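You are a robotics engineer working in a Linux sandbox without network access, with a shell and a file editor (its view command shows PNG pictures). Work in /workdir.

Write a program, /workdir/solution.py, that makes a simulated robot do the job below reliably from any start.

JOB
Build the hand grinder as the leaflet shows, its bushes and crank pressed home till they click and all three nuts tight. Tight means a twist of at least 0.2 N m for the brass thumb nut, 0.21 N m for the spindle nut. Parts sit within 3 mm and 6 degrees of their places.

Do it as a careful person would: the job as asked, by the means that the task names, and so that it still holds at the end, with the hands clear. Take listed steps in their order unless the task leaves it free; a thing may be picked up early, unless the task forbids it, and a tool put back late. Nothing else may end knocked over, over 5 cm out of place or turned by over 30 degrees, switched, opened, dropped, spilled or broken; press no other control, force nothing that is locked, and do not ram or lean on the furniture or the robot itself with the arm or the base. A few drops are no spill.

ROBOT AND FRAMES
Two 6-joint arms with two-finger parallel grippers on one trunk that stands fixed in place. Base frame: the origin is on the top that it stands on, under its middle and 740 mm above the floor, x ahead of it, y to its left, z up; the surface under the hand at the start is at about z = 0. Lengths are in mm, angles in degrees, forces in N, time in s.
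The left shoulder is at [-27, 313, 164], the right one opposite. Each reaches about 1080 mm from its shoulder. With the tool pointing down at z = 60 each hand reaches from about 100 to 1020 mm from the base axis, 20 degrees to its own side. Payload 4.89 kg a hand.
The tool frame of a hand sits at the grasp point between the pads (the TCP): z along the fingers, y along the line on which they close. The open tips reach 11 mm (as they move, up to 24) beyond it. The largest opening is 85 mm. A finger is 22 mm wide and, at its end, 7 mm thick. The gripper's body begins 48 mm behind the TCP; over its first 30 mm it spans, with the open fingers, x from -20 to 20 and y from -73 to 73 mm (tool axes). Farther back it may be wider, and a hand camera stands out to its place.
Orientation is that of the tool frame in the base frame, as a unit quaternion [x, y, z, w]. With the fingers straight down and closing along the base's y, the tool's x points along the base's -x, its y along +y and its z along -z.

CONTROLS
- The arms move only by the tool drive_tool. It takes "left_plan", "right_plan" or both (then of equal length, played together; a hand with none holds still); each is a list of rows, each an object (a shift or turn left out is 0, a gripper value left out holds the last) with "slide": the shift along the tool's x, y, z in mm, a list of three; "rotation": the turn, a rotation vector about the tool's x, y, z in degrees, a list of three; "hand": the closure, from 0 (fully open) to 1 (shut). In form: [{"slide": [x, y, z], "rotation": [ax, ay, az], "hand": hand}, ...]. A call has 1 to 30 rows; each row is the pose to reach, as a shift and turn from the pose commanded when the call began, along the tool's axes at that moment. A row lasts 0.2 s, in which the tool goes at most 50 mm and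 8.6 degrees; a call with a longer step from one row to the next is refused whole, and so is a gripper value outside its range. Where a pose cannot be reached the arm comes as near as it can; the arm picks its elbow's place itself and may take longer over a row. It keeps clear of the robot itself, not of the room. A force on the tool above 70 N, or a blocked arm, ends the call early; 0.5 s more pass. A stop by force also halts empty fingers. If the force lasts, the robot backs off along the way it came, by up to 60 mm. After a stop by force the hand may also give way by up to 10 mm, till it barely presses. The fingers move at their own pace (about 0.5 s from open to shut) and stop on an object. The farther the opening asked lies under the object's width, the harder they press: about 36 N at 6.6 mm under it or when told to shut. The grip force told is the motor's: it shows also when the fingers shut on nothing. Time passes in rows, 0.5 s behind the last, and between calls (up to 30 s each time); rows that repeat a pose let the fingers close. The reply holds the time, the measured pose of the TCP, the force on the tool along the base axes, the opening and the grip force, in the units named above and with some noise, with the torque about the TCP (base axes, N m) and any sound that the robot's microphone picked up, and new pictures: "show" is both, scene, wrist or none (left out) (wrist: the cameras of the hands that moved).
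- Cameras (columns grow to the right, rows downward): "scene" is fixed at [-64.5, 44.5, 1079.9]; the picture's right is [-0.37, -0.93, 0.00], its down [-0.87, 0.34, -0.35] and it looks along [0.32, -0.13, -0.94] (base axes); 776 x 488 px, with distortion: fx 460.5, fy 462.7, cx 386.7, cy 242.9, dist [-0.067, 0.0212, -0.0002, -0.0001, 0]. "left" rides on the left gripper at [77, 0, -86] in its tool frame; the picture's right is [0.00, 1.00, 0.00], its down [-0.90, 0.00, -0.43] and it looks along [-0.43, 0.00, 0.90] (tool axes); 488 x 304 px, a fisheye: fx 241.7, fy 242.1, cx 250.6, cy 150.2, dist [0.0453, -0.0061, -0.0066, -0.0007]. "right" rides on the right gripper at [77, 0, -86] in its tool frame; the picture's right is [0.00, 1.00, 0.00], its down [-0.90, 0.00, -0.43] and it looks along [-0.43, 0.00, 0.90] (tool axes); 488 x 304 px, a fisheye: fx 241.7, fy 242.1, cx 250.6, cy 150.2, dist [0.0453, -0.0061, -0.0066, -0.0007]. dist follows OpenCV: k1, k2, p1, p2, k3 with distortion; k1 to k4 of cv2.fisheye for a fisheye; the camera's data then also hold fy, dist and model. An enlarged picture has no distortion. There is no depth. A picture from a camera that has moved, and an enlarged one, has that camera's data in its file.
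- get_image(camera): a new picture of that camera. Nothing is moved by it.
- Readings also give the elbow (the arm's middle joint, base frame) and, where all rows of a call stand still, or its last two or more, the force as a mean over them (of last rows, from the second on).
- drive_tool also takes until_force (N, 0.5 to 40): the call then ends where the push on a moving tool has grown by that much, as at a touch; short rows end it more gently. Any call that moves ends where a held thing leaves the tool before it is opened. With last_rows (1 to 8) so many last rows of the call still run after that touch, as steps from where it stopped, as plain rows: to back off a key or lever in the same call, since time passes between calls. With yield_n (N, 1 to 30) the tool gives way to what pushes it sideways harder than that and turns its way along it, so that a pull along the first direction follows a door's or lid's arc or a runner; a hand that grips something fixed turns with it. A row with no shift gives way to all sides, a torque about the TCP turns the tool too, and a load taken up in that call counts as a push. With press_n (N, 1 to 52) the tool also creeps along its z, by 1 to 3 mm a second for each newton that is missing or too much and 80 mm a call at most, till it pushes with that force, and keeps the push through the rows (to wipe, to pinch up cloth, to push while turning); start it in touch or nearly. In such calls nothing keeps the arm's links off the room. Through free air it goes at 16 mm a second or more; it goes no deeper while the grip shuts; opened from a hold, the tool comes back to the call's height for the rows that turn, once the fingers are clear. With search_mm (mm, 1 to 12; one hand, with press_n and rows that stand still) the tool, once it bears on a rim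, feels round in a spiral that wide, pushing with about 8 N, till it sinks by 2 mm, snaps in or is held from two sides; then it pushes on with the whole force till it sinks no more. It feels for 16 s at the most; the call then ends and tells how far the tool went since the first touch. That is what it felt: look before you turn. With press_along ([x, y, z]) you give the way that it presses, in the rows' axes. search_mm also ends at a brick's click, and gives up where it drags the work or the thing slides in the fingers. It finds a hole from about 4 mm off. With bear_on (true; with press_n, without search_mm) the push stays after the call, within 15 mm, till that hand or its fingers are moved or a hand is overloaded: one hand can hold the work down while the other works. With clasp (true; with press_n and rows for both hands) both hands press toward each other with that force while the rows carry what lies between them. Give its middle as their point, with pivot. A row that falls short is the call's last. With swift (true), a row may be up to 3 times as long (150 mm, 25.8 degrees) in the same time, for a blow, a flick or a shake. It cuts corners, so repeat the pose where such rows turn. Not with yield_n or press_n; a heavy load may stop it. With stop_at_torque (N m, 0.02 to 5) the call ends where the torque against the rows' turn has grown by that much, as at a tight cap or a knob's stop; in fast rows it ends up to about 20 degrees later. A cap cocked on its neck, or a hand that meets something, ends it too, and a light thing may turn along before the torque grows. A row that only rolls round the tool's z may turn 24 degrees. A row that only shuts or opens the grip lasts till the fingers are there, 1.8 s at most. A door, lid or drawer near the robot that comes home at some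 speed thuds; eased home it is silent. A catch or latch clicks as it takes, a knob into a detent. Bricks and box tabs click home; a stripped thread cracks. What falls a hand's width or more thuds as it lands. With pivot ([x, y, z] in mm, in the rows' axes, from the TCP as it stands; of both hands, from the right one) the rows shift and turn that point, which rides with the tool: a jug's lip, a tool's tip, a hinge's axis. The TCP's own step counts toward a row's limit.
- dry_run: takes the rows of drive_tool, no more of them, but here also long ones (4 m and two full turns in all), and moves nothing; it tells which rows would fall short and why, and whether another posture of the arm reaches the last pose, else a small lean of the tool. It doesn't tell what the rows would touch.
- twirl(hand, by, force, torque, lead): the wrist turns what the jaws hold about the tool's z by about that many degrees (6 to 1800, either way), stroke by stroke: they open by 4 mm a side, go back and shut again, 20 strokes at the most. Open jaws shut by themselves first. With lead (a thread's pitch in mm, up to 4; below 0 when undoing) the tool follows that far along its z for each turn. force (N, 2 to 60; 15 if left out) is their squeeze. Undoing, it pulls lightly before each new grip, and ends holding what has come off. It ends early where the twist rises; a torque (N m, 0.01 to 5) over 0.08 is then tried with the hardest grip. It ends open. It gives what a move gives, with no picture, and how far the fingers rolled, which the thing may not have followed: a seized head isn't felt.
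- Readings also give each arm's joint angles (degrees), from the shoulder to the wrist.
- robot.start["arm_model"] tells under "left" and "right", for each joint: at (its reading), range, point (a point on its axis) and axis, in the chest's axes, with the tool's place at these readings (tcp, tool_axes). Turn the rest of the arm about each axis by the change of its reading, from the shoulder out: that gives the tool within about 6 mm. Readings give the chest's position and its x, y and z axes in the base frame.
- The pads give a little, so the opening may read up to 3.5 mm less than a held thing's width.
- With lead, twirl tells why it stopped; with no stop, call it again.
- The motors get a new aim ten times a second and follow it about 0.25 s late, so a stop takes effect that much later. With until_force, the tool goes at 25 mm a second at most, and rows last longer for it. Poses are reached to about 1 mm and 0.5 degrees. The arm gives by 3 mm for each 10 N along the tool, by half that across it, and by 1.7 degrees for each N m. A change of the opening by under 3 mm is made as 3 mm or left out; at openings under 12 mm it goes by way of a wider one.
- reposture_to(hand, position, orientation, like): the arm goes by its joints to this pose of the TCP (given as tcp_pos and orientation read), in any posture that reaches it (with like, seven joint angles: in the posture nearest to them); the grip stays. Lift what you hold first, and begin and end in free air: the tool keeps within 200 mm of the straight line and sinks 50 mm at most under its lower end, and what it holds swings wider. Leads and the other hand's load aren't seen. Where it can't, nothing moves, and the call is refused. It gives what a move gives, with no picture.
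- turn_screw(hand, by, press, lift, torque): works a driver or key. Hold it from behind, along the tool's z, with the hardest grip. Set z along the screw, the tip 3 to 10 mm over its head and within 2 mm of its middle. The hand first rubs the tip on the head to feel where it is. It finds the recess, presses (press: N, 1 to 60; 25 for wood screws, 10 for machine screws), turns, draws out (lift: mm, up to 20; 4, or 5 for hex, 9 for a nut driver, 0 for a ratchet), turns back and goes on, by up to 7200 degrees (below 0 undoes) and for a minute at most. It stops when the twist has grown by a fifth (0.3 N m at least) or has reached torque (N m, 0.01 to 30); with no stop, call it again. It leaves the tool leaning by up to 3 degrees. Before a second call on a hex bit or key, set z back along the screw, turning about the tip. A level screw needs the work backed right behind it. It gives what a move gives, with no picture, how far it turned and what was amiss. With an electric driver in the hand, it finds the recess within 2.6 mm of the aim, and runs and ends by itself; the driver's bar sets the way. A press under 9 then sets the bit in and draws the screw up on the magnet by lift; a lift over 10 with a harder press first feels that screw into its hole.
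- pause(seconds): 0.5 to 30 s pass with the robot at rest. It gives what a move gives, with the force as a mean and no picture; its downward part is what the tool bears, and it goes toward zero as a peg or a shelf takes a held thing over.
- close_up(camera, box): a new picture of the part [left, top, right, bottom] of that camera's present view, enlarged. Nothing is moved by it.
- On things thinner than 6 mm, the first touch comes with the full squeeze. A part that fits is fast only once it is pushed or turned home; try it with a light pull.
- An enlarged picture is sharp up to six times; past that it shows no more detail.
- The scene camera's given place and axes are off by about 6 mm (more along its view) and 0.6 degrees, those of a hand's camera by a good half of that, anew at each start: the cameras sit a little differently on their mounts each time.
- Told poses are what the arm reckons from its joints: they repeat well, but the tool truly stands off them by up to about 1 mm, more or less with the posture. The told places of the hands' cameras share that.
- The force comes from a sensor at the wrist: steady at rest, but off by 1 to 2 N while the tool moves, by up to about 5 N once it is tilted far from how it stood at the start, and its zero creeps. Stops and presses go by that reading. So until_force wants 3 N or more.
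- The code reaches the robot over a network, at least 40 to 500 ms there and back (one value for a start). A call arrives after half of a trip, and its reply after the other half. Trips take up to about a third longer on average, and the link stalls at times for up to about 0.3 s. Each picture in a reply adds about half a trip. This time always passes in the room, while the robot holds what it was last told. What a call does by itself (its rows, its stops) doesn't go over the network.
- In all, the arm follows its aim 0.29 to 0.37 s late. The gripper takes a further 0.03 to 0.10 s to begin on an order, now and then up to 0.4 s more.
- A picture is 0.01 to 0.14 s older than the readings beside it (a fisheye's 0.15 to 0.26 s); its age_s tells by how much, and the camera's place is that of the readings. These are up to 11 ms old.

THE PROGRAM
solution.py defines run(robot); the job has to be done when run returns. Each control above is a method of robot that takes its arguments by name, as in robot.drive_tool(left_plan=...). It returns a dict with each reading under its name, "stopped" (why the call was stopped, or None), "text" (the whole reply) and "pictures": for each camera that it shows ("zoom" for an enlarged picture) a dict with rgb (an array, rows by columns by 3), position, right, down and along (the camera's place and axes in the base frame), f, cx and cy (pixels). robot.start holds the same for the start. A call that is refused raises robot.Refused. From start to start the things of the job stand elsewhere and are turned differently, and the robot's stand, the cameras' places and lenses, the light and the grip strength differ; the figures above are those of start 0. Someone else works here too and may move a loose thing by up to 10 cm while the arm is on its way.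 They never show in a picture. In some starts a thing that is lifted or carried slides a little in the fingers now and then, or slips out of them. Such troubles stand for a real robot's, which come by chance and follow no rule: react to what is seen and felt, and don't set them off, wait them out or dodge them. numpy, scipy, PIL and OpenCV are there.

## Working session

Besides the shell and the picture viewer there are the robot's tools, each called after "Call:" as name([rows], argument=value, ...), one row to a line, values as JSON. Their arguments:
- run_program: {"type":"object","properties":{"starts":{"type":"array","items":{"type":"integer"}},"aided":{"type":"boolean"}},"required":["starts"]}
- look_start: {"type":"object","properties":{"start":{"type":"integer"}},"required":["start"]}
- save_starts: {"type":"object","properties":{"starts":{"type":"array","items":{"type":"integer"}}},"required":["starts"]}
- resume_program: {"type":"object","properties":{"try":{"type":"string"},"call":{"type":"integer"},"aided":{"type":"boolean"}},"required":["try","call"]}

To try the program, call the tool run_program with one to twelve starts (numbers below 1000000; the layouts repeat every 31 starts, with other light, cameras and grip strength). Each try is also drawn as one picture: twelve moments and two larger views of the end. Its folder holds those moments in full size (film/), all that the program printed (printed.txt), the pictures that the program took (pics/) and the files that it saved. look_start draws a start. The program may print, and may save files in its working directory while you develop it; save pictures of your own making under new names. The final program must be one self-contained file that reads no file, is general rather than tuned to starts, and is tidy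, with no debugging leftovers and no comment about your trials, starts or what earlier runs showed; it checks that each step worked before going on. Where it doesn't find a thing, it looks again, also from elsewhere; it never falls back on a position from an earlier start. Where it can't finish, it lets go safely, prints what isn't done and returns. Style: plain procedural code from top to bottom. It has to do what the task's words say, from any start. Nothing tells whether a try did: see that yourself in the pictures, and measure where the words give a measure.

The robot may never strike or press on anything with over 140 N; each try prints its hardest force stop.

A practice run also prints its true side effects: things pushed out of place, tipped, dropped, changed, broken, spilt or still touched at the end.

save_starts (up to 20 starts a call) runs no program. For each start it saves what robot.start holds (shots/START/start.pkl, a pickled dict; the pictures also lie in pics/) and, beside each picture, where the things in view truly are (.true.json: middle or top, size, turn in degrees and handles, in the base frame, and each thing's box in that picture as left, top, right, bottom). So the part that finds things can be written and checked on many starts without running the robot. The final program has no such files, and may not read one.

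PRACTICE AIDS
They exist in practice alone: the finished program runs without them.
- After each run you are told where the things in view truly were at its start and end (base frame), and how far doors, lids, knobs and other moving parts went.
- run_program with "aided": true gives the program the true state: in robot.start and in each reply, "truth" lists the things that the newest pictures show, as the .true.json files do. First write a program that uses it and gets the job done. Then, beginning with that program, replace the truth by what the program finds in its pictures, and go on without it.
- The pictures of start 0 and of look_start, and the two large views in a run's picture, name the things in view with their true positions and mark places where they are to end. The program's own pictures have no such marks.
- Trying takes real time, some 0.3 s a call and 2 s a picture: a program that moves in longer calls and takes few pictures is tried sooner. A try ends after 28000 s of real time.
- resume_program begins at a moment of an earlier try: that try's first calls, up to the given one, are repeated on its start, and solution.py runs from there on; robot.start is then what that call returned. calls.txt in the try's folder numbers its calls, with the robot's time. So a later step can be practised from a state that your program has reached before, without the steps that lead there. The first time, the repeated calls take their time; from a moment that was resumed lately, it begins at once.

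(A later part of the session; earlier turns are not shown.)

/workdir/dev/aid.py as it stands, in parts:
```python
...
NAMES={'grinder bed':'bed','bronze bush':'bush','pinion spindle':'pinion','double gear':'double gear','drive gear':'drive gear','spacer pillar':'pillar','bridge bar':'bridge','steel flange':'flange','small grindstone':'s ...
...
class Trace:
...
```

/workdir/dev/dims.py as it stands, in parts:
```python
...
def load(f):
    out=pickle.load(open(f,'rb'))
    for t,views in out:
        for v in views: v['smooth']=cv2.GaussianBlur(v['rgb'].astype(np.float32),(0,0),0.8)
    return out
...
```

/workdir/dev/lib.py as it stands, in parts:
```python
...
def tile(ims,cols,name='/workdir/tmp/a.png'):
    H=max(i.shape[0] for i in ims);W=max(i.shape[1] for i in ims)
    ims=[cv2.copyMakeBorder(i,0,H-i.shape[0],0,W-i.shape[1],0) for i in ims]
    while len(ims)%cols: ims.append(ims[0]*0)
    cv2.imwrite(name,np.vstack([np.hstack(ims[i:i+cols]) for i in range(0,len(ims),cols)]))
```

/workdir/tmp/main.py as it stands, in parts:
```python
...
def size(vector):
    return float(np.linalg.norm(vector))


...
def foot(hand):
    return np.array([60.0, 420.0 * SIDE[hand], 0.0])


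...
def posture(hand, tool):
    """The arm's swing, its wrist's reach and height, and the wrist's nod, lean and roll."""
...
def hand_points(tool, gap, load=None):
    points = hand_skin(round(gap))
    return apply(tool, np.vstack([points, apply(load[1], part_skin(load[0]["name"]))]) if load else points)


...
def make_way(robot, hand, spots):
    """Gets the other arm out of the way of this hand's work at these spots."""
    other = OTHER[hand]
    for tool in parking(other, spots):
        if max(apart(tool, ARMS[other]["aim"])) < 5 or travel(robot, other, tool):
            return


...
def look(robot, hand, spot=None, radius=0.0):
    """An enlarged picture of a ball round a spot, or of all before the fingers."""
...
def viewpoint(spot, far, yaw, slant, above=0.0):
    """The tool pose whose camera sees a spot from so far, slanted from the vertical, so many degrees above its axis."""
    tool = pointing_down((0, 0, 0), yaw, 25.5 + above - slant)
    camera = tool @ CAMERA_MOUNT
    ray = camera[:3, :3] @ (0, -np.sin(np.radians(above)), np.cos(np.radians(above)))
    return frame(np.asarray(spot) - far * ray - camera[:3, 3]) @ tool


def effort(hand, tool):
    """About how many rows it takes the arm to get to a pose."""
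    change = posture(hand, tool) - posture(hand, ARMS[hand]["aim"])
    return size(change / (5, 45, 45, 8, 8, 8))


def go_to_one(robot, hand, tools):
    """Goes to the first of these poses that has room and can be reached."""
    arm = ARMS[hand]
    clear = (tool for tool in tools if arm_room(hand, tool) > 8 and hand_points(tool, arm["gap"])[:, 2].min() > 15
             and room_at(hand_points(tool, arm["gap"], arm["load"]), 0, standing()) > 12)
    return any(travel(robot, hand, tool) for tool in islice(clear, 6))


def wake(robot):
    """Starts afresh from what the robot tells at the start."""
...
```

Call:
resume_program(try="011_start3", call=47, aided=true)

```text
start 3: the program crashed; ended at 211 s after 118 calls; force stops 0; side effects: none; picture: runs/021_start3/film.png
truly, at the start (base frame, mm): grinder bed middle [287.0, -31.0, 49.0], turned 70.0 degrees; drive gear middle [353.0, 362.0, 46.0], turned 75.0 degrees; double gear middle [90.0, 204.0, 34.0], turned 27.0 degrees; pinion spindle middle [208.0, 165.0, 56.0], turned 167.0 degrees; spacer pillar middle [465.0, -233.0, 50.0], turned -93.0 degrees; spacer pillar middle [462.0, -288.0, 50.0], turned -93.0 degrees; bridge bar middle [456.0, -70.0, 5.0], turned -86.0 degrees; steel flange middle [348.0, -210.0, 4.0], turned 46.0 degrees; small grindstone middle [340.0, -385.0, 8.0], turned -3.0 degrees; steel flange middle [247.0, -313.0, 4.0], turned 72.0 degrees; tool rest middle [420.0, -518.0, 42.0], turned -168.0 degrees; bronze bush middle [547.0, 224.0, 11.0], turned -51.0 degrees; bronze bush middle [187.0, 294.0, 11.0], turned 169.0 degrees; bronze bush middle [134.0, 46.0, 11.0], turned 98.0 degrees; brass thumb nut middle [92.0, -31.0, 7.0], turned -119.0 degrees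; brass thumb nut middle [275.0, -238.0, 7.0], turned 67.0 degrees
truly, at the end (base frame, mm): grinder bed middle [287.0, -31.0, 49.0], turned 70.0 degrees; drive gear middle [353.0, 362.0, 46.0], turned 75.0 degrees; double gear middle [84.0, 223.0, 32.0], turned 26.0 degrees; pinion spindle middle [295.0, 15.0, 76.0], turned 99.0 degrees; spacer pillar middle [465.0, -233.0, 50.0], turned -93.0 degrees; spacer pillar middle [462.0, -288.0, 50.0], turned -93.0 degrees; bridge bar middle [456.0, -70.0, 5.0], turned -86.0 degrees; steel flange middle [348.0, -210.0, 4.0], turned 46.0 degrees; small grindstone middle [340.0, -385.0, 8.0], turned -3.0 degrees; tool rest middle [420.0, -518.0, 42.0], turned -168.0 degrees; bronze bush middle [263.0, -71.0, 27.0], turned -95.0 degrees; bronze bush middle [295.0, 15.0, 27.0], turned 145.0 degrees; bronze bush middle [279.0, -28.0, 27.0], turned 84.0 degrees; brass thumb nut middle [92.0, -31.0, 7.0], turned -119.0 degrees; spindle nut middle [164.0, -92.0, 8.0], turned 96.0 degrees; hand crank middle [454.0, -422.0, 50.0], turned 87.0 degrees
3 [ 0.    0.   39.02] tilt 180.00 yaw 75.00 1.64
no view
bush from [187. 294.   0.] tilt 0.00 yaw 169.00 to [186.61 293.82   0.03] tilt 0.00 yaw 169.00 support 0.85
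gap 21.9 [-0.1 -0.2  1.3] gripped [ 0.2  -0.26 39.37] [ 0.21 -0.29 39.36] 0.82
bed [279.08 -28.19   0.57] tilt 0.14 yaw 69.52 -> [278.76 -28.37   0.32] tilt 0.14 yaw 69.36 0.87
held [ 0.21 -0.29 39.36] [-0.33 -0.23 39.51] [-1.17  0.24 -0.  ] 0.89
lowered [-0.09  0.01  2.03] [ 0.2 -0.3  1.2]
pressed [-0.59  0.16 -0.02]
PICK bush left 79 [-3.56 -3.56 40.77] tilt 168.00 yaw -135.00 1.48
no view
bush from [547. 224.   0.] tilt 0.00 yaw -51.00 to [547.74 224.17   0.07] tilt 0.00 yaw -51.00 support 0.81
gap 21.9 [ 0.6 -0.6  1.6] gripped [ 2.86 -0.66 40.83] [ 2.83 -0.53 40.83] 0.63
bed [278.76 -28.37   0.32] tilt 0.14 yaw 69.36 -> [279.2  -28.24   0.86] tilt 0.14 yaw 69.48 0.79
held [ 2.83 -0.53 40.83] [ 2.7  -0.11 40.92] [0.45 0.21 0.  ] 0.74
lowered [-0.43  0.08  1.6 ] [-1.2  0.2  8.6]
pressed [0.79 0.27 0.1 ]
PICK pinion left 24 [ 0.   -0.   87.47] tilt 180.00 yaw -15.00 0.64
pinion from [208. 165.   0.] tilt 0.00 yaw 167.00 to [208.88 164.55  -0.11] tilt 0.00 yaw 167.00 support 0.72
gap 8.1 [-0.1  0.1  0.9] gripped [ 0.07 -0.94 88.11] [-0.18 -0.4  88.09] 0.71
bed [279.2  -28.24   0.86] tilt 0.14 yaw 69.48 -> [279.29 -28.39   0.31] tilt 0.14 yaw 69.49 0.77
held [-0.18 -0.4  88.09] [-0.02 -0.11 88.22] [-0.23 -0.22  0.21] 0.7
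lowered [-0.14  0.33 -0.48] [0.1 0.4 1.1]
PICK double gear right 30 [-0.   -0.   74.49] tilt 180.00 yaw -135.00 1.09
no view
double gear from [ 90. 204.   0.] tilt 0.00 yaw 27.00 to [ 90.09 204.09   0.03] tilt 0.00 yaw 27.00 support 0.81
gap 14.1 [-0.7 -0.3  0.5] gripped [ 0.64  0.37 75.37] [ 0.5  -0.01 75.37] 0.74
Traceback (most recent call last):
  File "solution.py", line 4, in run
    robot=Trace(robot,1); bed=prepare(robot); first_half(robot)
                                              ~~~~~~~~~~^^^^^^^
  File "/workdir/dev/exp1.py", line 90, in first_half
    goal=hover(robot,hand,seat,27); seat_in(robot,hand,goal,17,8); release(robot,hand,seat,80)
  File "/workdir/dev/exp1.py", line 35, in hover
    assert travel(robot,hand,raised(bed['pose']@seat@inverse(held),rise))
           ~~~~~~^^^^^^^^^^^^^^^^^^^^^^^^^^^^^^^^^^^^^^^^^^^^^^^^^^^^^^^^
AssertionError
```

```bash
cd /workdir; sed -n '/PICK drive/,$p' runs/021_start3/printed.txt | grep -v '^\(left\|right\|chest\)'| cut -c1-330
```

```text
(no output)
```

```bash
cd /workdir; tail -12 runs/021_start3/calls.txt | cut -c1-400; ls runs/021_start3/film runs/021_start3/pics | tail -8
```

```text
154 196.5 s drive_tool
155 196.6 s dry_run
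156 201.3 s drive_tool
157 202.3 s drive_tool
158 202.4 s close_up
159 203.6 s drive_tool
160 206.4 s drive_tool
161 208.1 s drive_tool
162 208.2 s close_up
163 209.5 s drive_tool
164 209.7 s dry_run
165 211.4 s drive_tool
171_zoom.json
171_zoom.png
172_zoom.json
172_zoom.png
187_zoom.json
187_zoom.png
192_zoom.json
192_zoom.png
```

View /workdir/runs/021_start3/film.png

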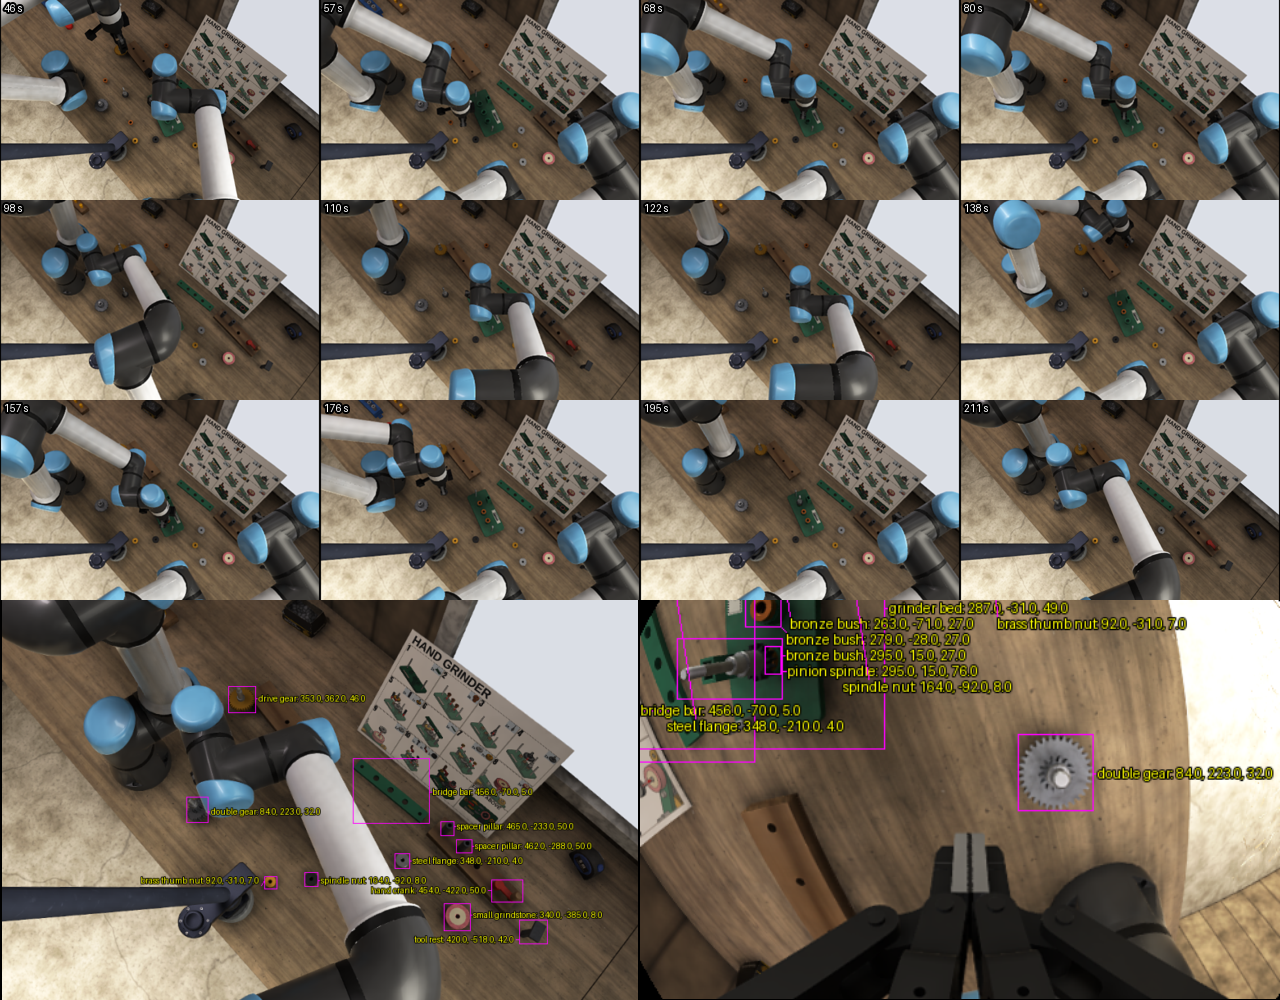

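```bash
cd /workdir; cat runs/010_start0/solution.py; cat runs/011_start3/solution.py; cat runs/010_start0/printed.txt | cut -c1-200 | head -40; python3 - <<'E'
import json
for n in range(20):
    import pickle
    s=pickle.load(open(f'/workdir/shots/{n}/start.pkl','rb'))
    t=json.load(open(f'/workdir/shots/{n}/pics/000_scene.true.json'))['things']
    b=[x for x in t if x['name']=='grinder bed']
    print(n,b[0]['centre'][:2] if b else None,b[0]['yaw'] if b else None,s['left_tcp_pos'],s['right_tcp_pos'],len(t),[ (x['name'],x['tilt']) for x in t if x['tilt']>2])
E
```

```text
import sys; sys.path.insert(0,'/workdir/dev')
from lib import *
def run(robot):
    wake(robot)
    truth={}; views=[]
    real=robot.close_up
    class R:
        Refused=robot.Refused
        def __getattr__(s,k): return getattr(robot,k)
        def close_up(s,**kw):
            r=real(**kw)
            for t in r.get('truth',[]): truth[(t['name'],tuple(t['centre']))]=t
            return r
    rb=R()
    for t in robot.start['truth']: truth[(t['name'],tuple(t['centre']))]=t
    by=[t for t in truth.values() if t['name']=='grinder bed'][0]['centre'][1]
    t0=time.time()
    for hand in SIDE:
        sw=posture(hand,ARMS[hand]['tool'])[0]
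        tools=[viewpoint(foot(hand)+(110,-SIDE[hand]*80,0),480,yaw,sl) for yaw in range(0,360,15) for sl in (-40,-30,-20,-10,0,10,20,30,40)]
        tools=[t for t in tools if abs(posture(hand,t)[0]-sw)<8]
        tools.sort(key=lambda t:effort(hand,t))
        ok=go_to_one(rb,hand,tools); print(hand,'near',ok,len(tools),np.round(posture(hand,ARMS[hand]['tool'])))
        views.append(look(rb,hand))
    for hand in SIDE:
        spots=[(x,by+dy,0) for i,dy in enumerate((-600,-300,0,300,600)[::SIDE[hand]]) for x in (170,440)[::1 if i%2 else -1] if (by+dy>0)==(hand=='left')]
        call_up(rb,hand)
        for spot in spots:
            c=[(effort(hand,t)+abs(sl),t) for yaw in range(0,360,20) for sl in (-30,-15,0,15,30) for t in [viewpoint(spot,460,yaw,sl,4)]]
            c.sort(key=lambda a:a[0])
            ok=go_to_one(rb,hand,[t for _,t in c]); print(hand,spot,ok,np.round(posture(hand,ARMS[hand]['tool'])),round(time.time()-t0))
            if ok: views.append(look(rb,hand))
    for v in views: v.pop('smooth')
    pickle.dump({'views':views,'truth':list(truth.values())},open('survey.pkl','wb'))
import sys; sys.path.insert(0,'/workdir/dev')
from aid import *
def run(robot):
    robot=Trace(robot); wake(robot); from_truth(robot.start['truth'])
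    THINGS.append(new_thing('leaflet',frame((633,44,0)),[bar(100,215,0,265,'pale')]))
    bed=named('bed')[0]; p0=bed['pose'].copy(); print(show(p0)); out={}
    for hand in SIDE:
        call_up(robot,hand); t0=time.process_time(); bed['pose']=p0.copy()
        ok=calibrate(robot,hand,bed); best,views,matches=ARMS[hand]['cal']
        print(hand,ok,len(views),len(matches),best.x,np.median(np.abs(best.fun)),show(bed['pose']),time.process_time()-t0)
        ims=[]
        for v in views:
            v['pose']=v['tool']@ARMS[hand]['mount']
            P=fit([v],bed['shape'],bed['pose'],np.array([2,2,2,.01,.01,1]),others=neighbours(bed))
            print('   ',np.round(posture(hand,v['tool'])),show(P),round(support(v,bed['shape'],P),2))
            ims.append(draw(v,[(bed['shape'],bed['pose'],[])],1))
        tile(ims,3,hand+'.png'); out[hand]=views
    pickle.dump(out,open('views.pkl','wb'))
    save(robot,'cal')
left near True 15 [-36. 437. 506.  43. -17. -17.]
right near True 18 [-32. 287. 555.  35.  -1.  -2.]
left (170, 244.0, 0) True [-40. 394. 553.  28. -10. -18.] 5
left (440, 244.0, 0) True [-24. 586. 553.  24. -17. -32.] 7
left (440, 544.0, 0) True [ 13. 523. 553.  19. -23. -50.] 8
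left (170, 544.0, 0) True [ 35. 279. 553.  18. -24. -52.] 10
right (440, -56.0, 0) True [ 10. 570. 553.  20.  22.  46.] 12
right (170, -56.0, 0) True [ 25. 402. 553.  22.  21.  41.] 14
right (170, -356.0, 0) True [ 13. 305. 554.  26. -13. -24.] 16
right (440, -356.0, 0) True [ 12. 527. 552.  21. -21. -43.] 18
right (440, -656.0, 0) True [-25. 532. 553.  13. -26. -62.] 19
right (170, -656.0, 0) True [-51. 321. 554.  10. -28. -69.] 21
0 [183.0, -56.0] -39.0 [387.9, -19.5, 332.2] [465.7, -495.5, 309.2] 16 [('double gear', 33)]
1 [168.0, -128.0] 19.0 [384.9, -51.9, 317.8] [406.5, -615.0, 253.6] 16 []
2 [312.0, -564.0] -87.0 [560.3, -7.8, 340.5] [207.6, -917.5, 304.9] 16 []
3 [287.0, -31.0] 70.0 [560.3, 31.5, 335.5] [520.1, -353.0, 252.5] 16 []
4 [205.0, -48.0] 78.0 [551.7, -102.3, 243.1] [312.1, -784.7, 305.9] 16 []
5 [174.0, 181.0] -27.0 [360.6, 501.8, 306.6] [653.5, -281.9, 271.1] 16 [('pinion spindle', 98)]
6 [317.0, 73.0] -83.0 [514.0, 225.7, 325.3] [574.4, -285.8, 316.7] 16 [('double gear', 33)]
7 [246.0, 105.0] -89.0 [592.6, 428.7, 365.2] [559.6, -39.2, 280.9] 16 []
8 [257.0, -15.0] -13.0 [561.1, 10.1, 254.0] [405.7, -454.0, 247.8] 16 []
9 [282.0, -39.0] -96.0 [561.6, 5.5, 333.3] [502.8, -489.0, 303.3] 16 []
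10 [251.0, -68.0] -88.0 [383.9, -58.2, 378.4] [472.5, -517.0, 339.8] 16 []
11 [187.0, 93.0] -86.0 [593.3, 243.2, 277.3] [529.3, -184.9, 325.0] 16 []
12 [290.0, 29.0] 91.0 [556.2, 71.4, 344.8] [663.4, -448.6, 309.6] 16 []
13 [193.0, -187.0] -100.0 [385.0, -52.0, 331.1] [211.1, -326.1, 323.7] 16 [('double gear', 32), ('pinion spindle', 98)]
14 [311.0, 24.0] -90.0 [553.2, 93.3, 326.2] [531.4, -493.3, 311.5] 16 []
15 [292.0, 139.0] -87.0 [494.8, 384.4, 374.0] [554.4, -85.6, 319.9] 16 []
16 [299.0, 35.0] -102.0 [639.3, 101.0, 262.7] [560.8, -482.3, 334.7] 16 []
17 [304.0, -36.0] -89.0 [561.0, -8.0, 335.0] [421.5, -370.5, 377.2] 16 []
18 [271.0, -25.0] -74.0 [560.5, 26.2, 317.5] [588.7, -465.2, 318.4] 16 []
19 [190.0, 18.0] -173.0 [473.4, -35.1, 247.5] [416.4, -440.8, 254.2] 16 []
```

```bash
cd /workdir; python3 - <<'E'
import sys; sys.path.insert(0,'/workdir/dev')
from lib import *
for n in (0,2):
    s=pickle.load(open(f'runs/010_start{n}/survey.pkl','rb'))
    print([(v['rgb'].shape,round(v['f'])) for v in s['views']])
    if n==0: tile([v['rgb'][:,:,::-1] for v in s['views']],4)
    if n==0:
        for t in s['truth']: print(t)
E
ls runs/021_start3/pics | head -4; cat runs/021_start3/pics/192_zoom.json
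```

```text
[((488, 488, 3), 293), ((488, 488, 3), 293), ((488, 488, 3), 293), ((488, 488, 3), 293), ((488, 488, 3), 293), ((488, 488, 3), 293), ((488, 488, 3), 293), ((488, 488, 3), 293), ((488, 488, 3), 293), ((488, 488, 3), 293), ((488, 488, 3), 293), ((488, 488, 3), 293)]
{'name': 'grinder bed', 'centre': [183.0, -56.0, 49.0], 'size': [220.0, 102.0, 97.0], 'yaw': -39.0, 'tilt': 0, 'foot_top_z': [0.0, 97.0]}
{'name': 'drive gear', 'centre': [492.0, 325.0, 46.0], 'size': [67.0, 67.0, 92.0], 'yaw': -107.0, 'tilt': 0, 'foot_top_z': [0.0, 92.0]}
{'name': 'double gear', 'centre': [424.0, 228.0, 31.0], 'size': [67.0, 67.0, 68.0], 'yaw': 98.0, 'tilt': 33, 'foot_top_z': [-18.0, 79.0]}
{'name': 'pinion spindle', 'centre': [138.0, 141.0, 56.0], 'size': [31.0, 31.0, 111.0], 'yaw': -151.0, 'tilt': 0, 'foot_top_z': [0.0, 111.0]}
{'name': 'spacer pillar', 'centre': [369.0, -212.0, 50.0], 'size': [18.0, 18.0, 56.0], 'yaw': -95.0, 'tilt': 0, 'foot_top_z': [22.0, 78.0]}
{'name': 'spacer pillar', 'centre': [364.0, -267.0, 50.0], 'size': [18.0, 18.0, 56.0], 'yaw': -95.0, 'tilt': 0, 'foot_top_z': [22.0, 78.0]}
{'name': 'bridge bar', 'centre': [401.0, -52.0, 5.0], 'size': [214.0, 32.0, 10.0], 'yaw': -83.0, 'tilt': 0, 'foot_top_z': [0.0, 10.0]}
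{'name': 'steel flange', 'centre': [95.0, -240.0, 4.0], 'size': [34.0, 34.0, 8.0], 'yaw': 23.0, 'tilt': 0, 'foot_top_z': [0.0, 8.0]}
{'name': 'small grindstone', 'centre': [201.0, -385.0, 8.0], 'size': [56.0, 56.0, 16.0], 'yaw': 163.0, 'tilt': 0, 'foot_top_z': [0.0, 16.0]}
{'name': 'steel flange', 'centre': [166.0, -491.0, 4.0], 'size': [34.0, 34.0, 8.0], 'yaw': 168.0, 'tilt': 0, 'foot_top_z': [0.0, 8.0]}
{'name': 'tool rest', 'centre': [573.0, -434.0, 42.0], 'size': [40.0, 24.0, 84.0], 'yaw': -68.0, 'tilt': 0, 'foot_top_z': [0.0, 84.0]}
{'name': 'bronze bush', 'centre': [193.0, 125.0, 11.0], 'size': [23.0, 23.0, 22.0], 'yaw': -21.0, 'tilt': 0, 'foot_top_z': [0.0, 22.0]}
{'name': 'bronze bush', 'centre': [232.0, 198.0, 11.0], 'size': [23.0, 23.0, 22.0], 'yaw': 125.0, 'tilt': 0, 'foot_top_z': [0.0, 22.0]}
{'name': 'bronze bush', 'centre': [215.0, 286.0, 11.0], 'size': [23.0, 23.0, 22.0], 'yaw': -158.0, 'tilt': 0, 'foot_top_z': [0.0, 22.0]}
{'name': 'brass thumb nut', 'centre': [250.0, -217.0, 7.0], 'size': [27.0, 27.0, 14.0], 'yaw': -86.0, 'tilt': 0, 'foot_top_z': [0.0, 14.0]}
{'name': 'brass thumb nut', 'centre': [439.0, -410.0, 7.0], 'size': [27.0, 27.0, 14.0], 'yaw': 80.0, 'tilt': 0, 'foot_top_z': [0.0, 14.0]}
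[((488, 488, 3), 293), ((488, 488, 3), 293), ((488, 488, 3), 293), ((488, 488, 3), 293), ((488, 488, 3), 293), ((488, 488, 3), 293), ((488, 488, 3), 293), ((488, 488, 3), 293), ((488, 488, 3), 293), ((488, 488, 3), 293), ((488, 488, 3), 293), ((488, 488, 3), 293)]
056_zoom.json
056_zoom.png
066_zoom.json
066_zoom.png
{"position": [65.6, 131.6, 162.2], "right": [-0.9505, 0.3107, -0.0039], "down": [0.2784, 0.8571, 0.4333], "along": [0.1381, 0.4108, -0.9012], "f": 548.3, "cx": 239.8, "cy": 178.2, "age_s": 0.214}
```

View /workdir/tmp/a.png

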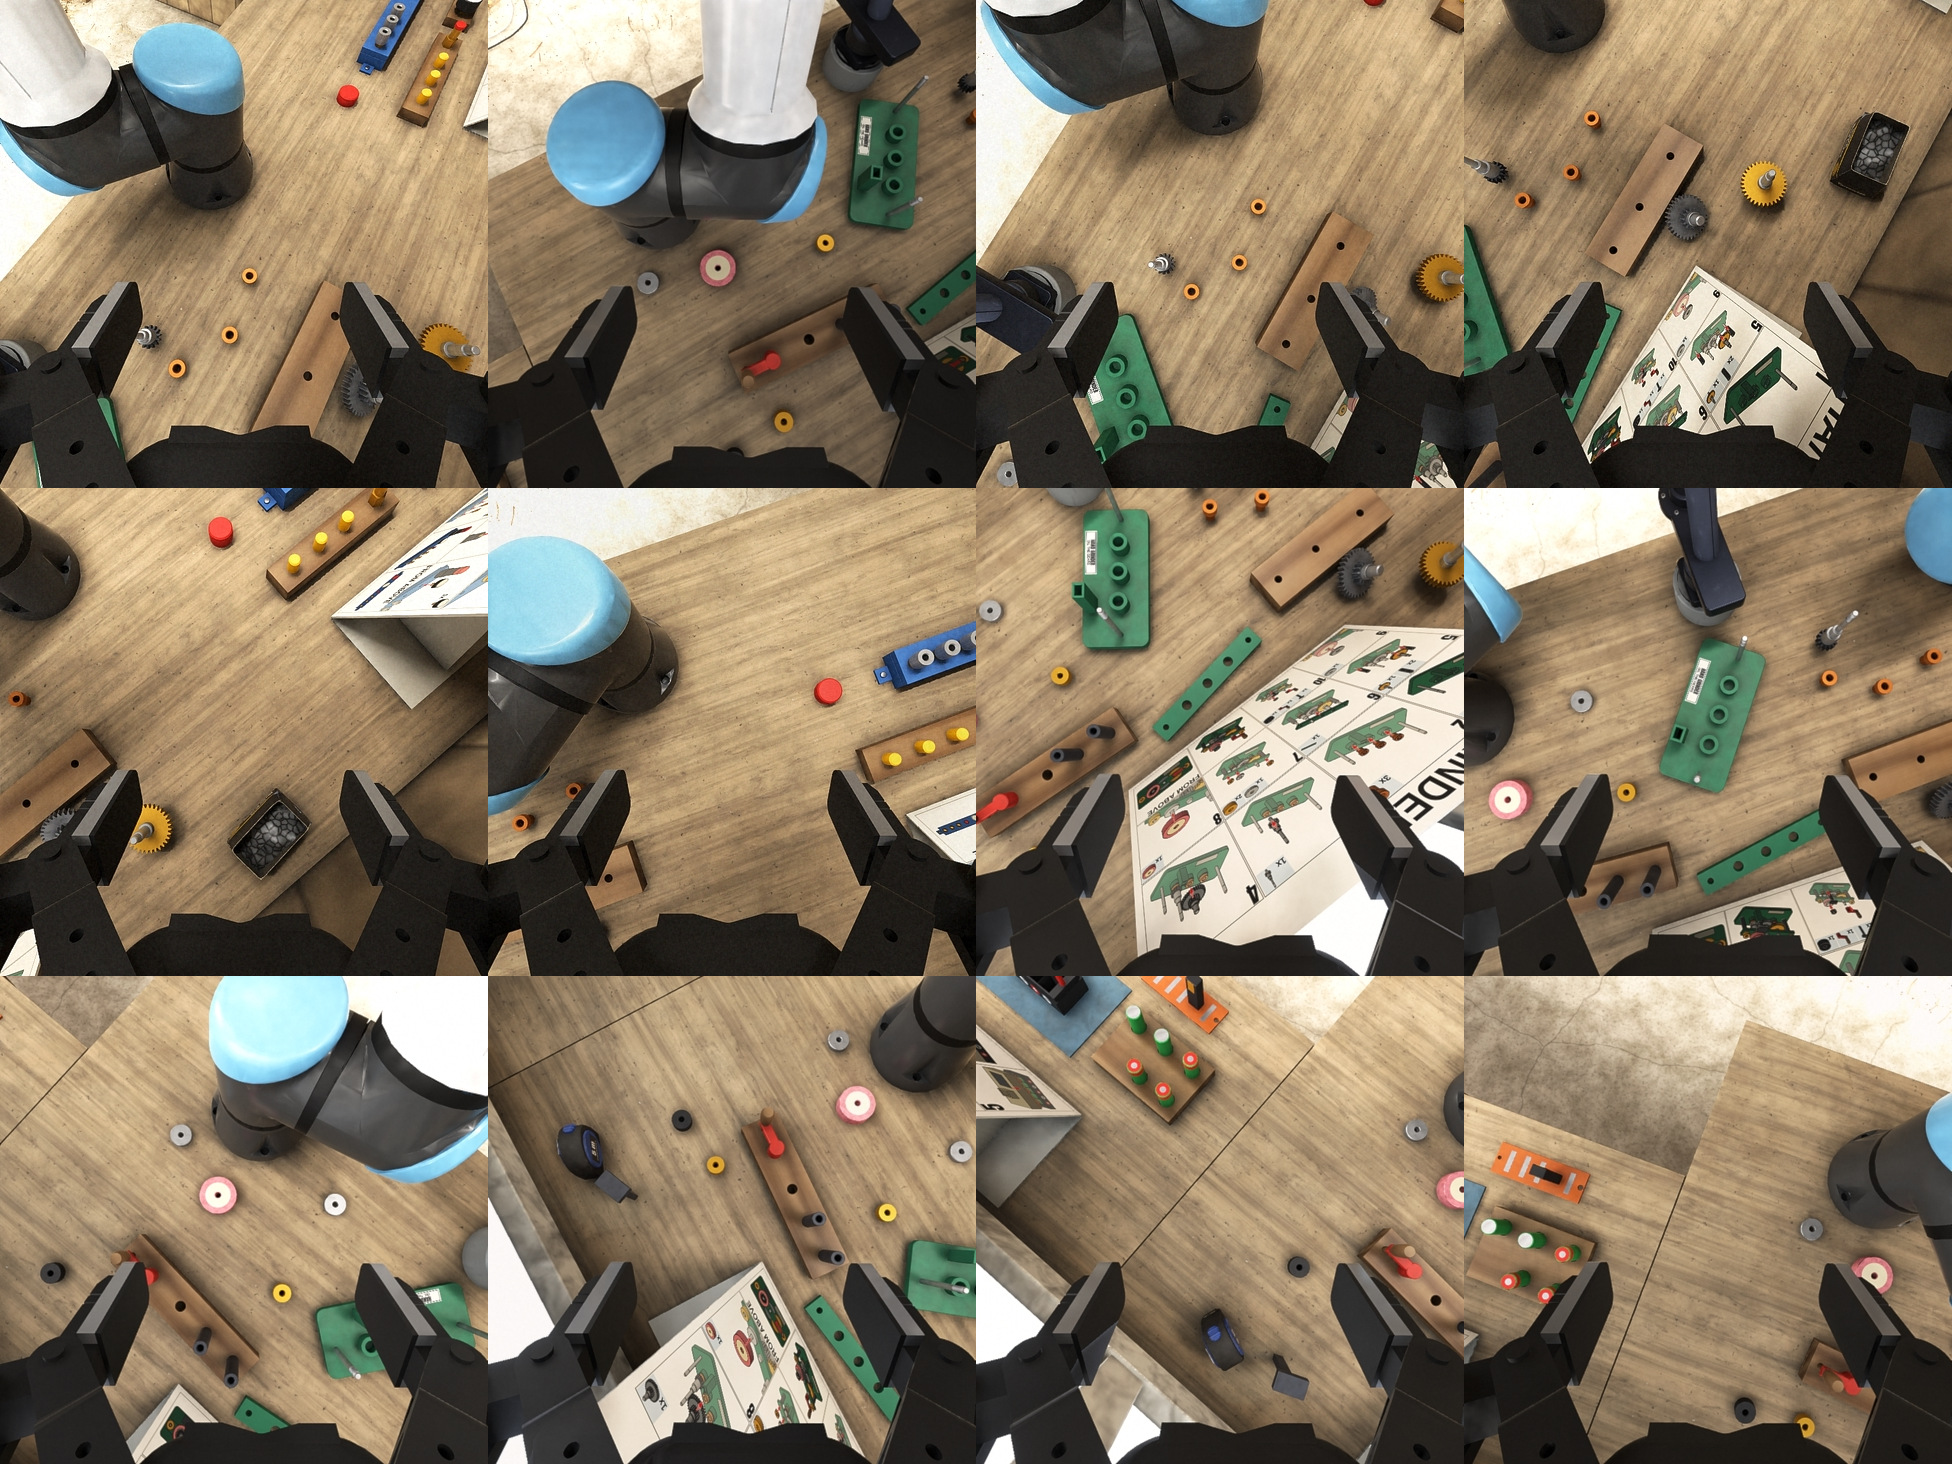

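```bash
cd /workdir; cat > dev/surv.py <<'E'
import sys; sys.path.insert(0,'/workdir/dev')
from exp1 import *
def look_over(robot, hand, spot, far=460):
    options = [(slant, viewpoint(spot, far, yaw, slant, 14)) for yaw in range(0, 360, 20) for slant in (-30, -15, 0, 15, 30)]
    options.sort(key=lambda option: effort(hand, option[1]) + abs(option[0]))
    return go_to_one(robot, hand, [tool for _, tool in options if hand_points(tool, 85)[:, 2].min() > 290])
def survey(robot):
    truth={}; views=[]
    def take(hand):
        v=look(robot,hand); v['arms']={h:ARMS[h]['tool'].copy() for h in SIDE}; views.append(v)
        for t in robot.truth: truth[(t['name'],tuple(t['centre']))]=t
    for t in robot.start['truth']: truth[(t['name'],tuple(t['centre']))]=t
    by=[t for t in truth.values() if t['name']=='grinder bed'][0]['centre'][1]
    for hand in SIDE:
        take(hand)
        sw=posture(hand,ARMS[hand]['tool'])[0]
        tools=[viewpoint(foot(hand)+(110,-SIDE[hand]*80,0),480,yaw,sl,10) for yaw in range(0,360,15) for sl in (-40,-30,-20,-10,0,10,20,30,40)]
        tools=[t for t in tools if abs(posture(hand,t)[0]-sw)<8 and hand_points(t,85)[:,2].min()>290]
        tools.sort(key=lambda t:effort(hand,t))
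        if go_to_one(robot,hand,tools): take(hand)
        else: print('no near view',hand)
    for y in (150,450,750,1050):
        for hand in SIDE:
            if abs(SIDE[hand]*y-by)>700: continue
            spots=sorted([np.array([x,SIDE[hand]*y,0.]) for x in (170,440)],key=lambda p:size(p[:2]-ARMS[hand]['tool'][:2,3]))
            make_way(robot,hand,spots)
            for spot in spots:
                if look_over(robot,hand,spot): take(hand)
                else: print('no view',hand,spot)
    return views,list(truth.values())
E
cat > solution.py <<'E'
import sys; sys.path.insert(0,'/workdir/dev')
from surv import *
def run(robot):
    robot=Trace(robot,1); wake(robot)
    views,truth=survey(robot); print(len(views),len(truth),sorted(set(NAMES)-{t['name'] for t in truth}))
    for v in views: v.pop('smooth')
    pickle.dump({'views':views,'truth':truth},open('survey.pkl','wb'))
E
```

```text
(no output)
```

Call:
run_program(starts=[1,4], aided=true)

```text
start 1: the program ran to its end; ended at 41 s after 40 calls; force stops 0; side effects: none; picture: runs/022_start1/film.png
truly, at the start (base frame, mm): grinder bed middle [168.0, -128.0, 49.0], turned 19.0 degrees; drive gear middle [231.0, 67.0, 46.0], turned -4.0 degrees; double gear middle [324.0, 101.0, 34.0], turned -78.0 degrees; pinion spindle middle [234.0, -248.0, 56.0], turned -130.0 degrees; spacer pillar middle [448.0, -298.0, 50.0], turned -90.0 degrees; spacer pillar middle [448.0, -353.0, 50.0], turned -90.0 degrees; bridge bar middle [420.0, -150.0, 5.0], turned -90.0 degrees; steel flange middle [353.0, -104.0, 4.0], turned 52.0 degrees; small grindstone middle [270.0, -457.0, 8.0], turned -4.0 degrees; steel flange middle [327.0, -345.0, 4.0], turned 63.0 degrees;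 tool rest middle [263.0, -632.0, 42.0], turned -115.0 degrees; bronze bush middle [202.0, -8.0, 11.0], turned 133.0 degrees; bronze bush middle [286.0, 231.0, 11.0], turned -69.0 degrees; bronze bush middle [488.0, 200.0, 11.0], turned 138.0 degrees; brass thumb nut middle [542.0, -413.0, 7.0], turned 25.0 degrees; brass thumb nut middle [341.0, -427.0, 7.0], turned 163.0 degrees
truly, at the end (base frame, mm): grinder bed middle [168.0, -128.0, 49.0], turned 19.0 degrees; drive gear middle [231.0, 67.0, 46.0], turned -4.0 degrees; double gear middle [324.0, 101.0, 34.0], turned -78.0 degrees; pinion spindle middle [234.0, -248.0, 56.0], turned -130.0 degrees; spacer pillar middle [448.0, -298.0, 50.0], turned -90.0 degrees; spacer pillar middle [448.0, -353.0, 50.0], turned -90.0 degrees; bridge bar middle [420.0, -150.0, 5.0], turned -90.0 degrees; steel flange middle [353.0, -104.0, 4.0], turned 52.0 degrees; small grindstone middle [270.0, -457.0, 8.0], turned -4.0 degrees; steel flange middle [327.0, -345.0, 4.0], turned 63.0 degrees; tool rest middle [263.0, -632.0, 42.0], turned -115.0 degrees; bronze bush middle [202.0, -8.0, 11.0], turned 133.0 degrees; bronze bush middle [286.0, 231.0, 11.0], turned -69.0 degrees; bronze bush middle [488.0, 200.0, 11.0], turned 138.0 degrees; brass thumb nut middle [542.0, -413.0, 7.0], turned 25.0 degrees; brass thumb nut middle [341.0, -427.0, 7.0], turned 163.0 degrees
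14 16 ['hand crank', 'spindle nut']

start 4: the program ran to its end; ended at 29 s after 34 calls; force stops 0; side effects: none; picture: runs/022_start4/film.png
truly, at the start (base frame, mm): grinder bed middle [205.0, -48.0, 49.0], turned 78.0 degrees; drive gear middle [163.0, 214.0, 46.0], turned 107.0 degrees; double gear middle [521.0, 187.0, 34.0], turned 11.0 degrees; pinion spindle middle [323.0, -90.0, 56.0], turned 98.0 degrees; spacer pillar middle [439.0, -375.0, 50.0], turned -90.0 degrees; spacer pillar middle [439.0, -430.0, 50.0], turned -90.0 degrees; bridge bar middle [460.0, -196.0, 5.0], turned 93.0 degrees; steel flange middle [356.0, -318.0, 4.0], turned -113.0 degrees; small grindstone middle [273.0, -560.0, 8.0], turned 142.0 degrees; steel flange middle [258.0, -240.0, 4.0], turned -29.0 degrees; tool rest middle [529.0, -535.0, 42.0], turned 176.0 degrees; bronze bush middle [316.0, 10.0, 11.0], turned 53.0 degrees; bronze bush middle [317.0, 161.0, 11.0], turned 6.0 degrees; bronze bush middle [174.0, 125.0, 11.0], turned -136.0 degrees; brass thumb nut middle [109.0, -274.0, 7.0], turned 71.0 degrees; brass thumb nut middle [589.0, -466.0, 7.0], turned 149.0 degrees
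truly, at the end (base frame, mm): grinder bed middle [205.0, -48.0, 49.0], turned 78.0 degrees; drive gear middle [163.0, 214.0, 46.0], turned 107.0 degrees; double gear middle [521.0, 187.0, 34.0], turned 11.0 degrees; pinion spindle middle [323.0, -90.0, 56.0], turned 98.0 degrees; spacer pillar middle [439.0, -375.0, 50.0], turned -90.0 degrees; spacer pillar middle [439.0, -430.0, 50.0], turned -90.0 degrees; bridge bar middle [460.0, -196.0, 5.0], turned 93.0 degrees; steel flange middle [356.0, -318.0, 4.0], turned -113.0 degrees; small grindstone middle [273.0, -560.0, 8.0], turned 142.0 degrees; steel flange middle [258.0, -240.0, 4.0], turned -29.0 degrees; tool rest middle [529.0, -535.0, 42.0], turned 176.0 degrees; bronze bush middle [316.0, 10.0, 11.0], turned 53.0 degrees; bronze bush middle [317.0, 161.0, 11.0], turned 6.0 degrees; bronze bush middle [174.0, 125.0, 11.0], turned -136.0 degrees; brass thumb nut middle [109.0, -274.0, 7.0], turned 71.0 degrees; spindle nut middle [253.0, -441.0, 8.0], turned -146.0 degrees
12 16 ['hand crank', 'spindle nut']
```

```bash
cd /workdir; ls runs | tail -2; python3 - <<'E'
import sys; sys.path.insert(0,'/workdir/dev')
from lib import *
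s=pickle.load(open(glob.glob('runs/02*_start4/survey.pkl')[0],'rb'))
tile([cv2.resize(v['rgb'][:,:,::-1],(390,390),interpolation=cv2.INTER_AREA) for v in s['views']],5)
E
```

```text
022_start1
022_start4
```

View /workdir/tmp/a.png

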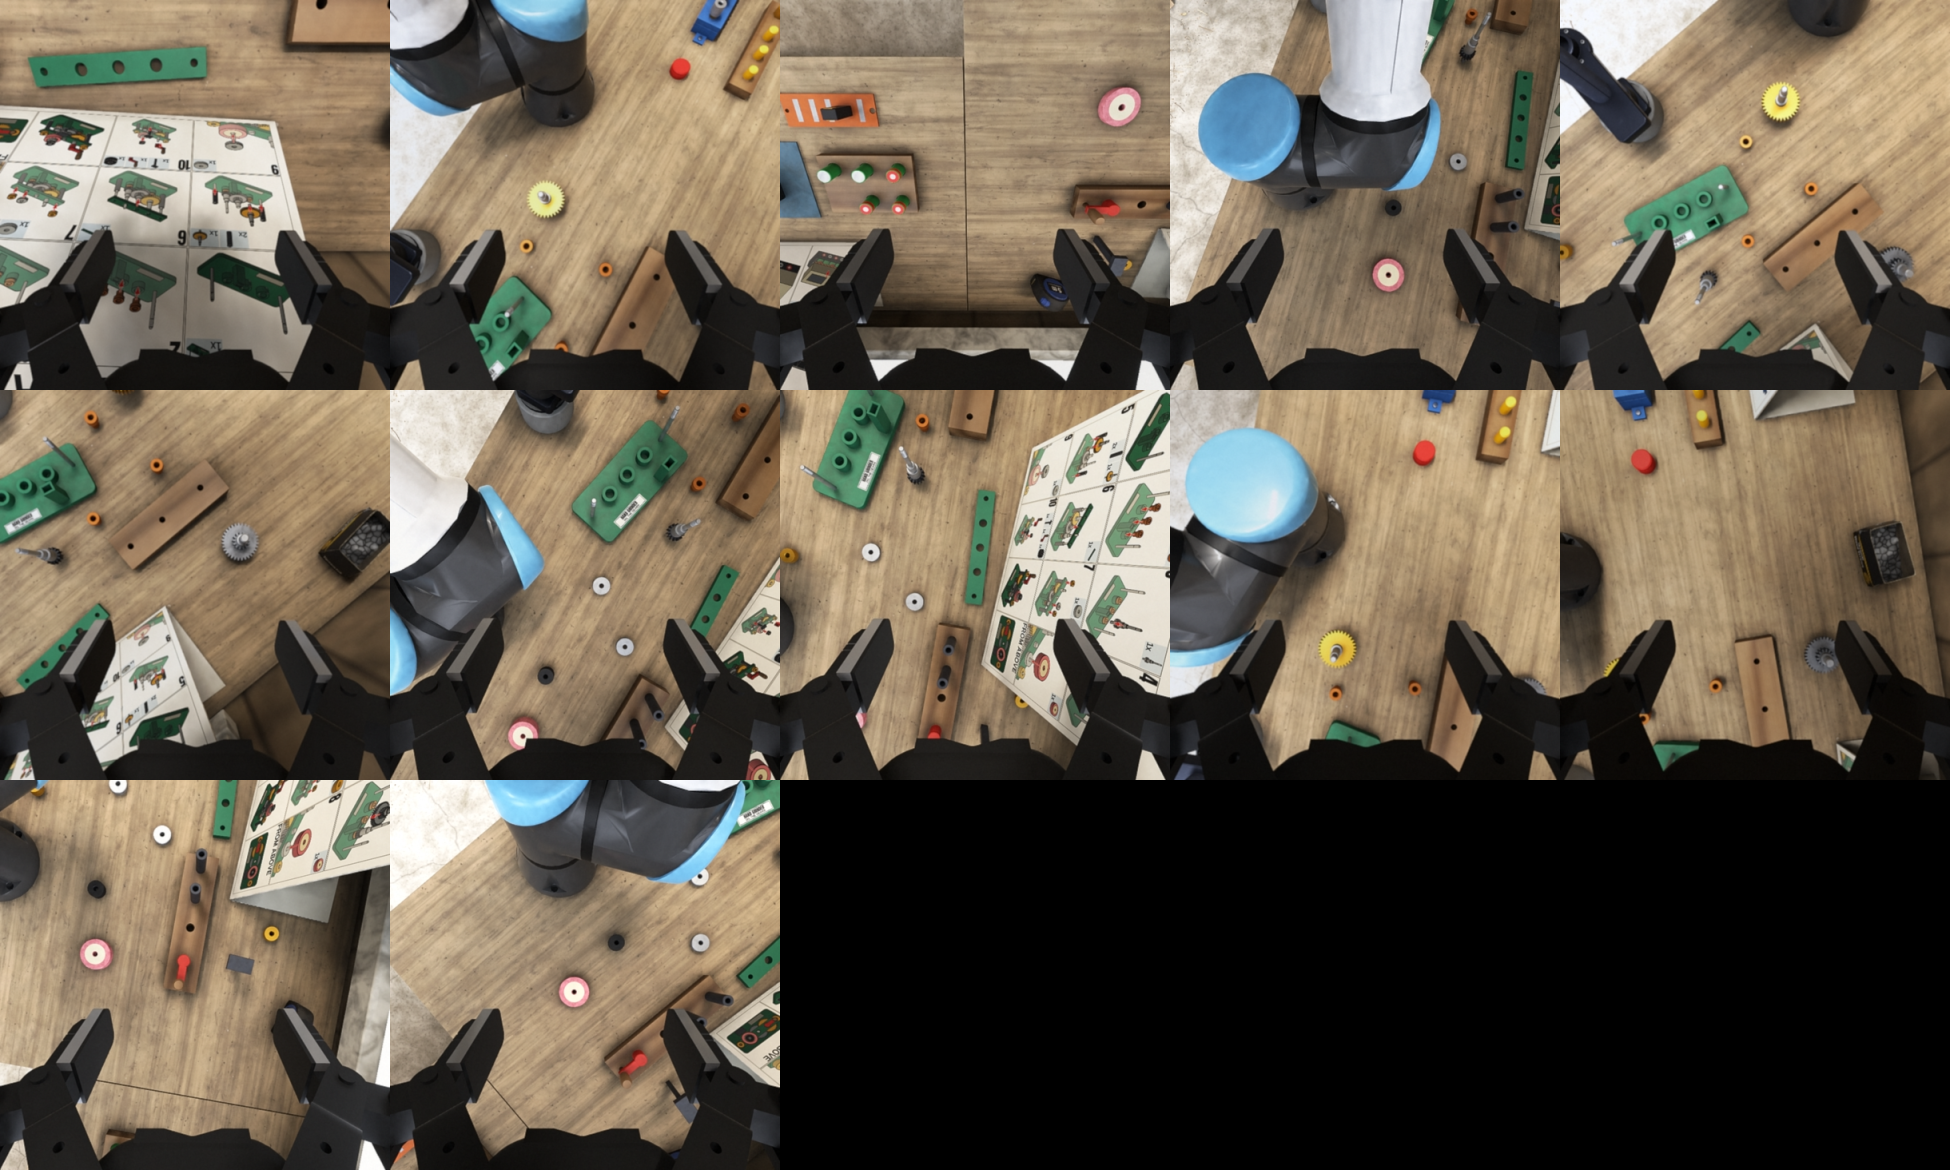

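```bash
cd /workdir; python3 - <<'E'
s=open('dev/surv.py').read()
s=s.replace("        for t in robot.truth: truth","        robot.get_image(camera=hand)\n        for t in robot.truth: truth")
s=s.replace("spots=sorted([np.array([x,SIDE[hand]*y,0.]) for x in (170,440)],key=lambda p:size(p[:2]-ARMS[hand]['tool'][:2,3]))","spots=[np.array([x,SIDE[hand]*y,0.]) for x in (150,350,540)][::1 if ARMS[hand]['tool'][0,3]<380 else -1]")
open('dev/surv.py','w').write(s)
E
```

```text
(no output)
```

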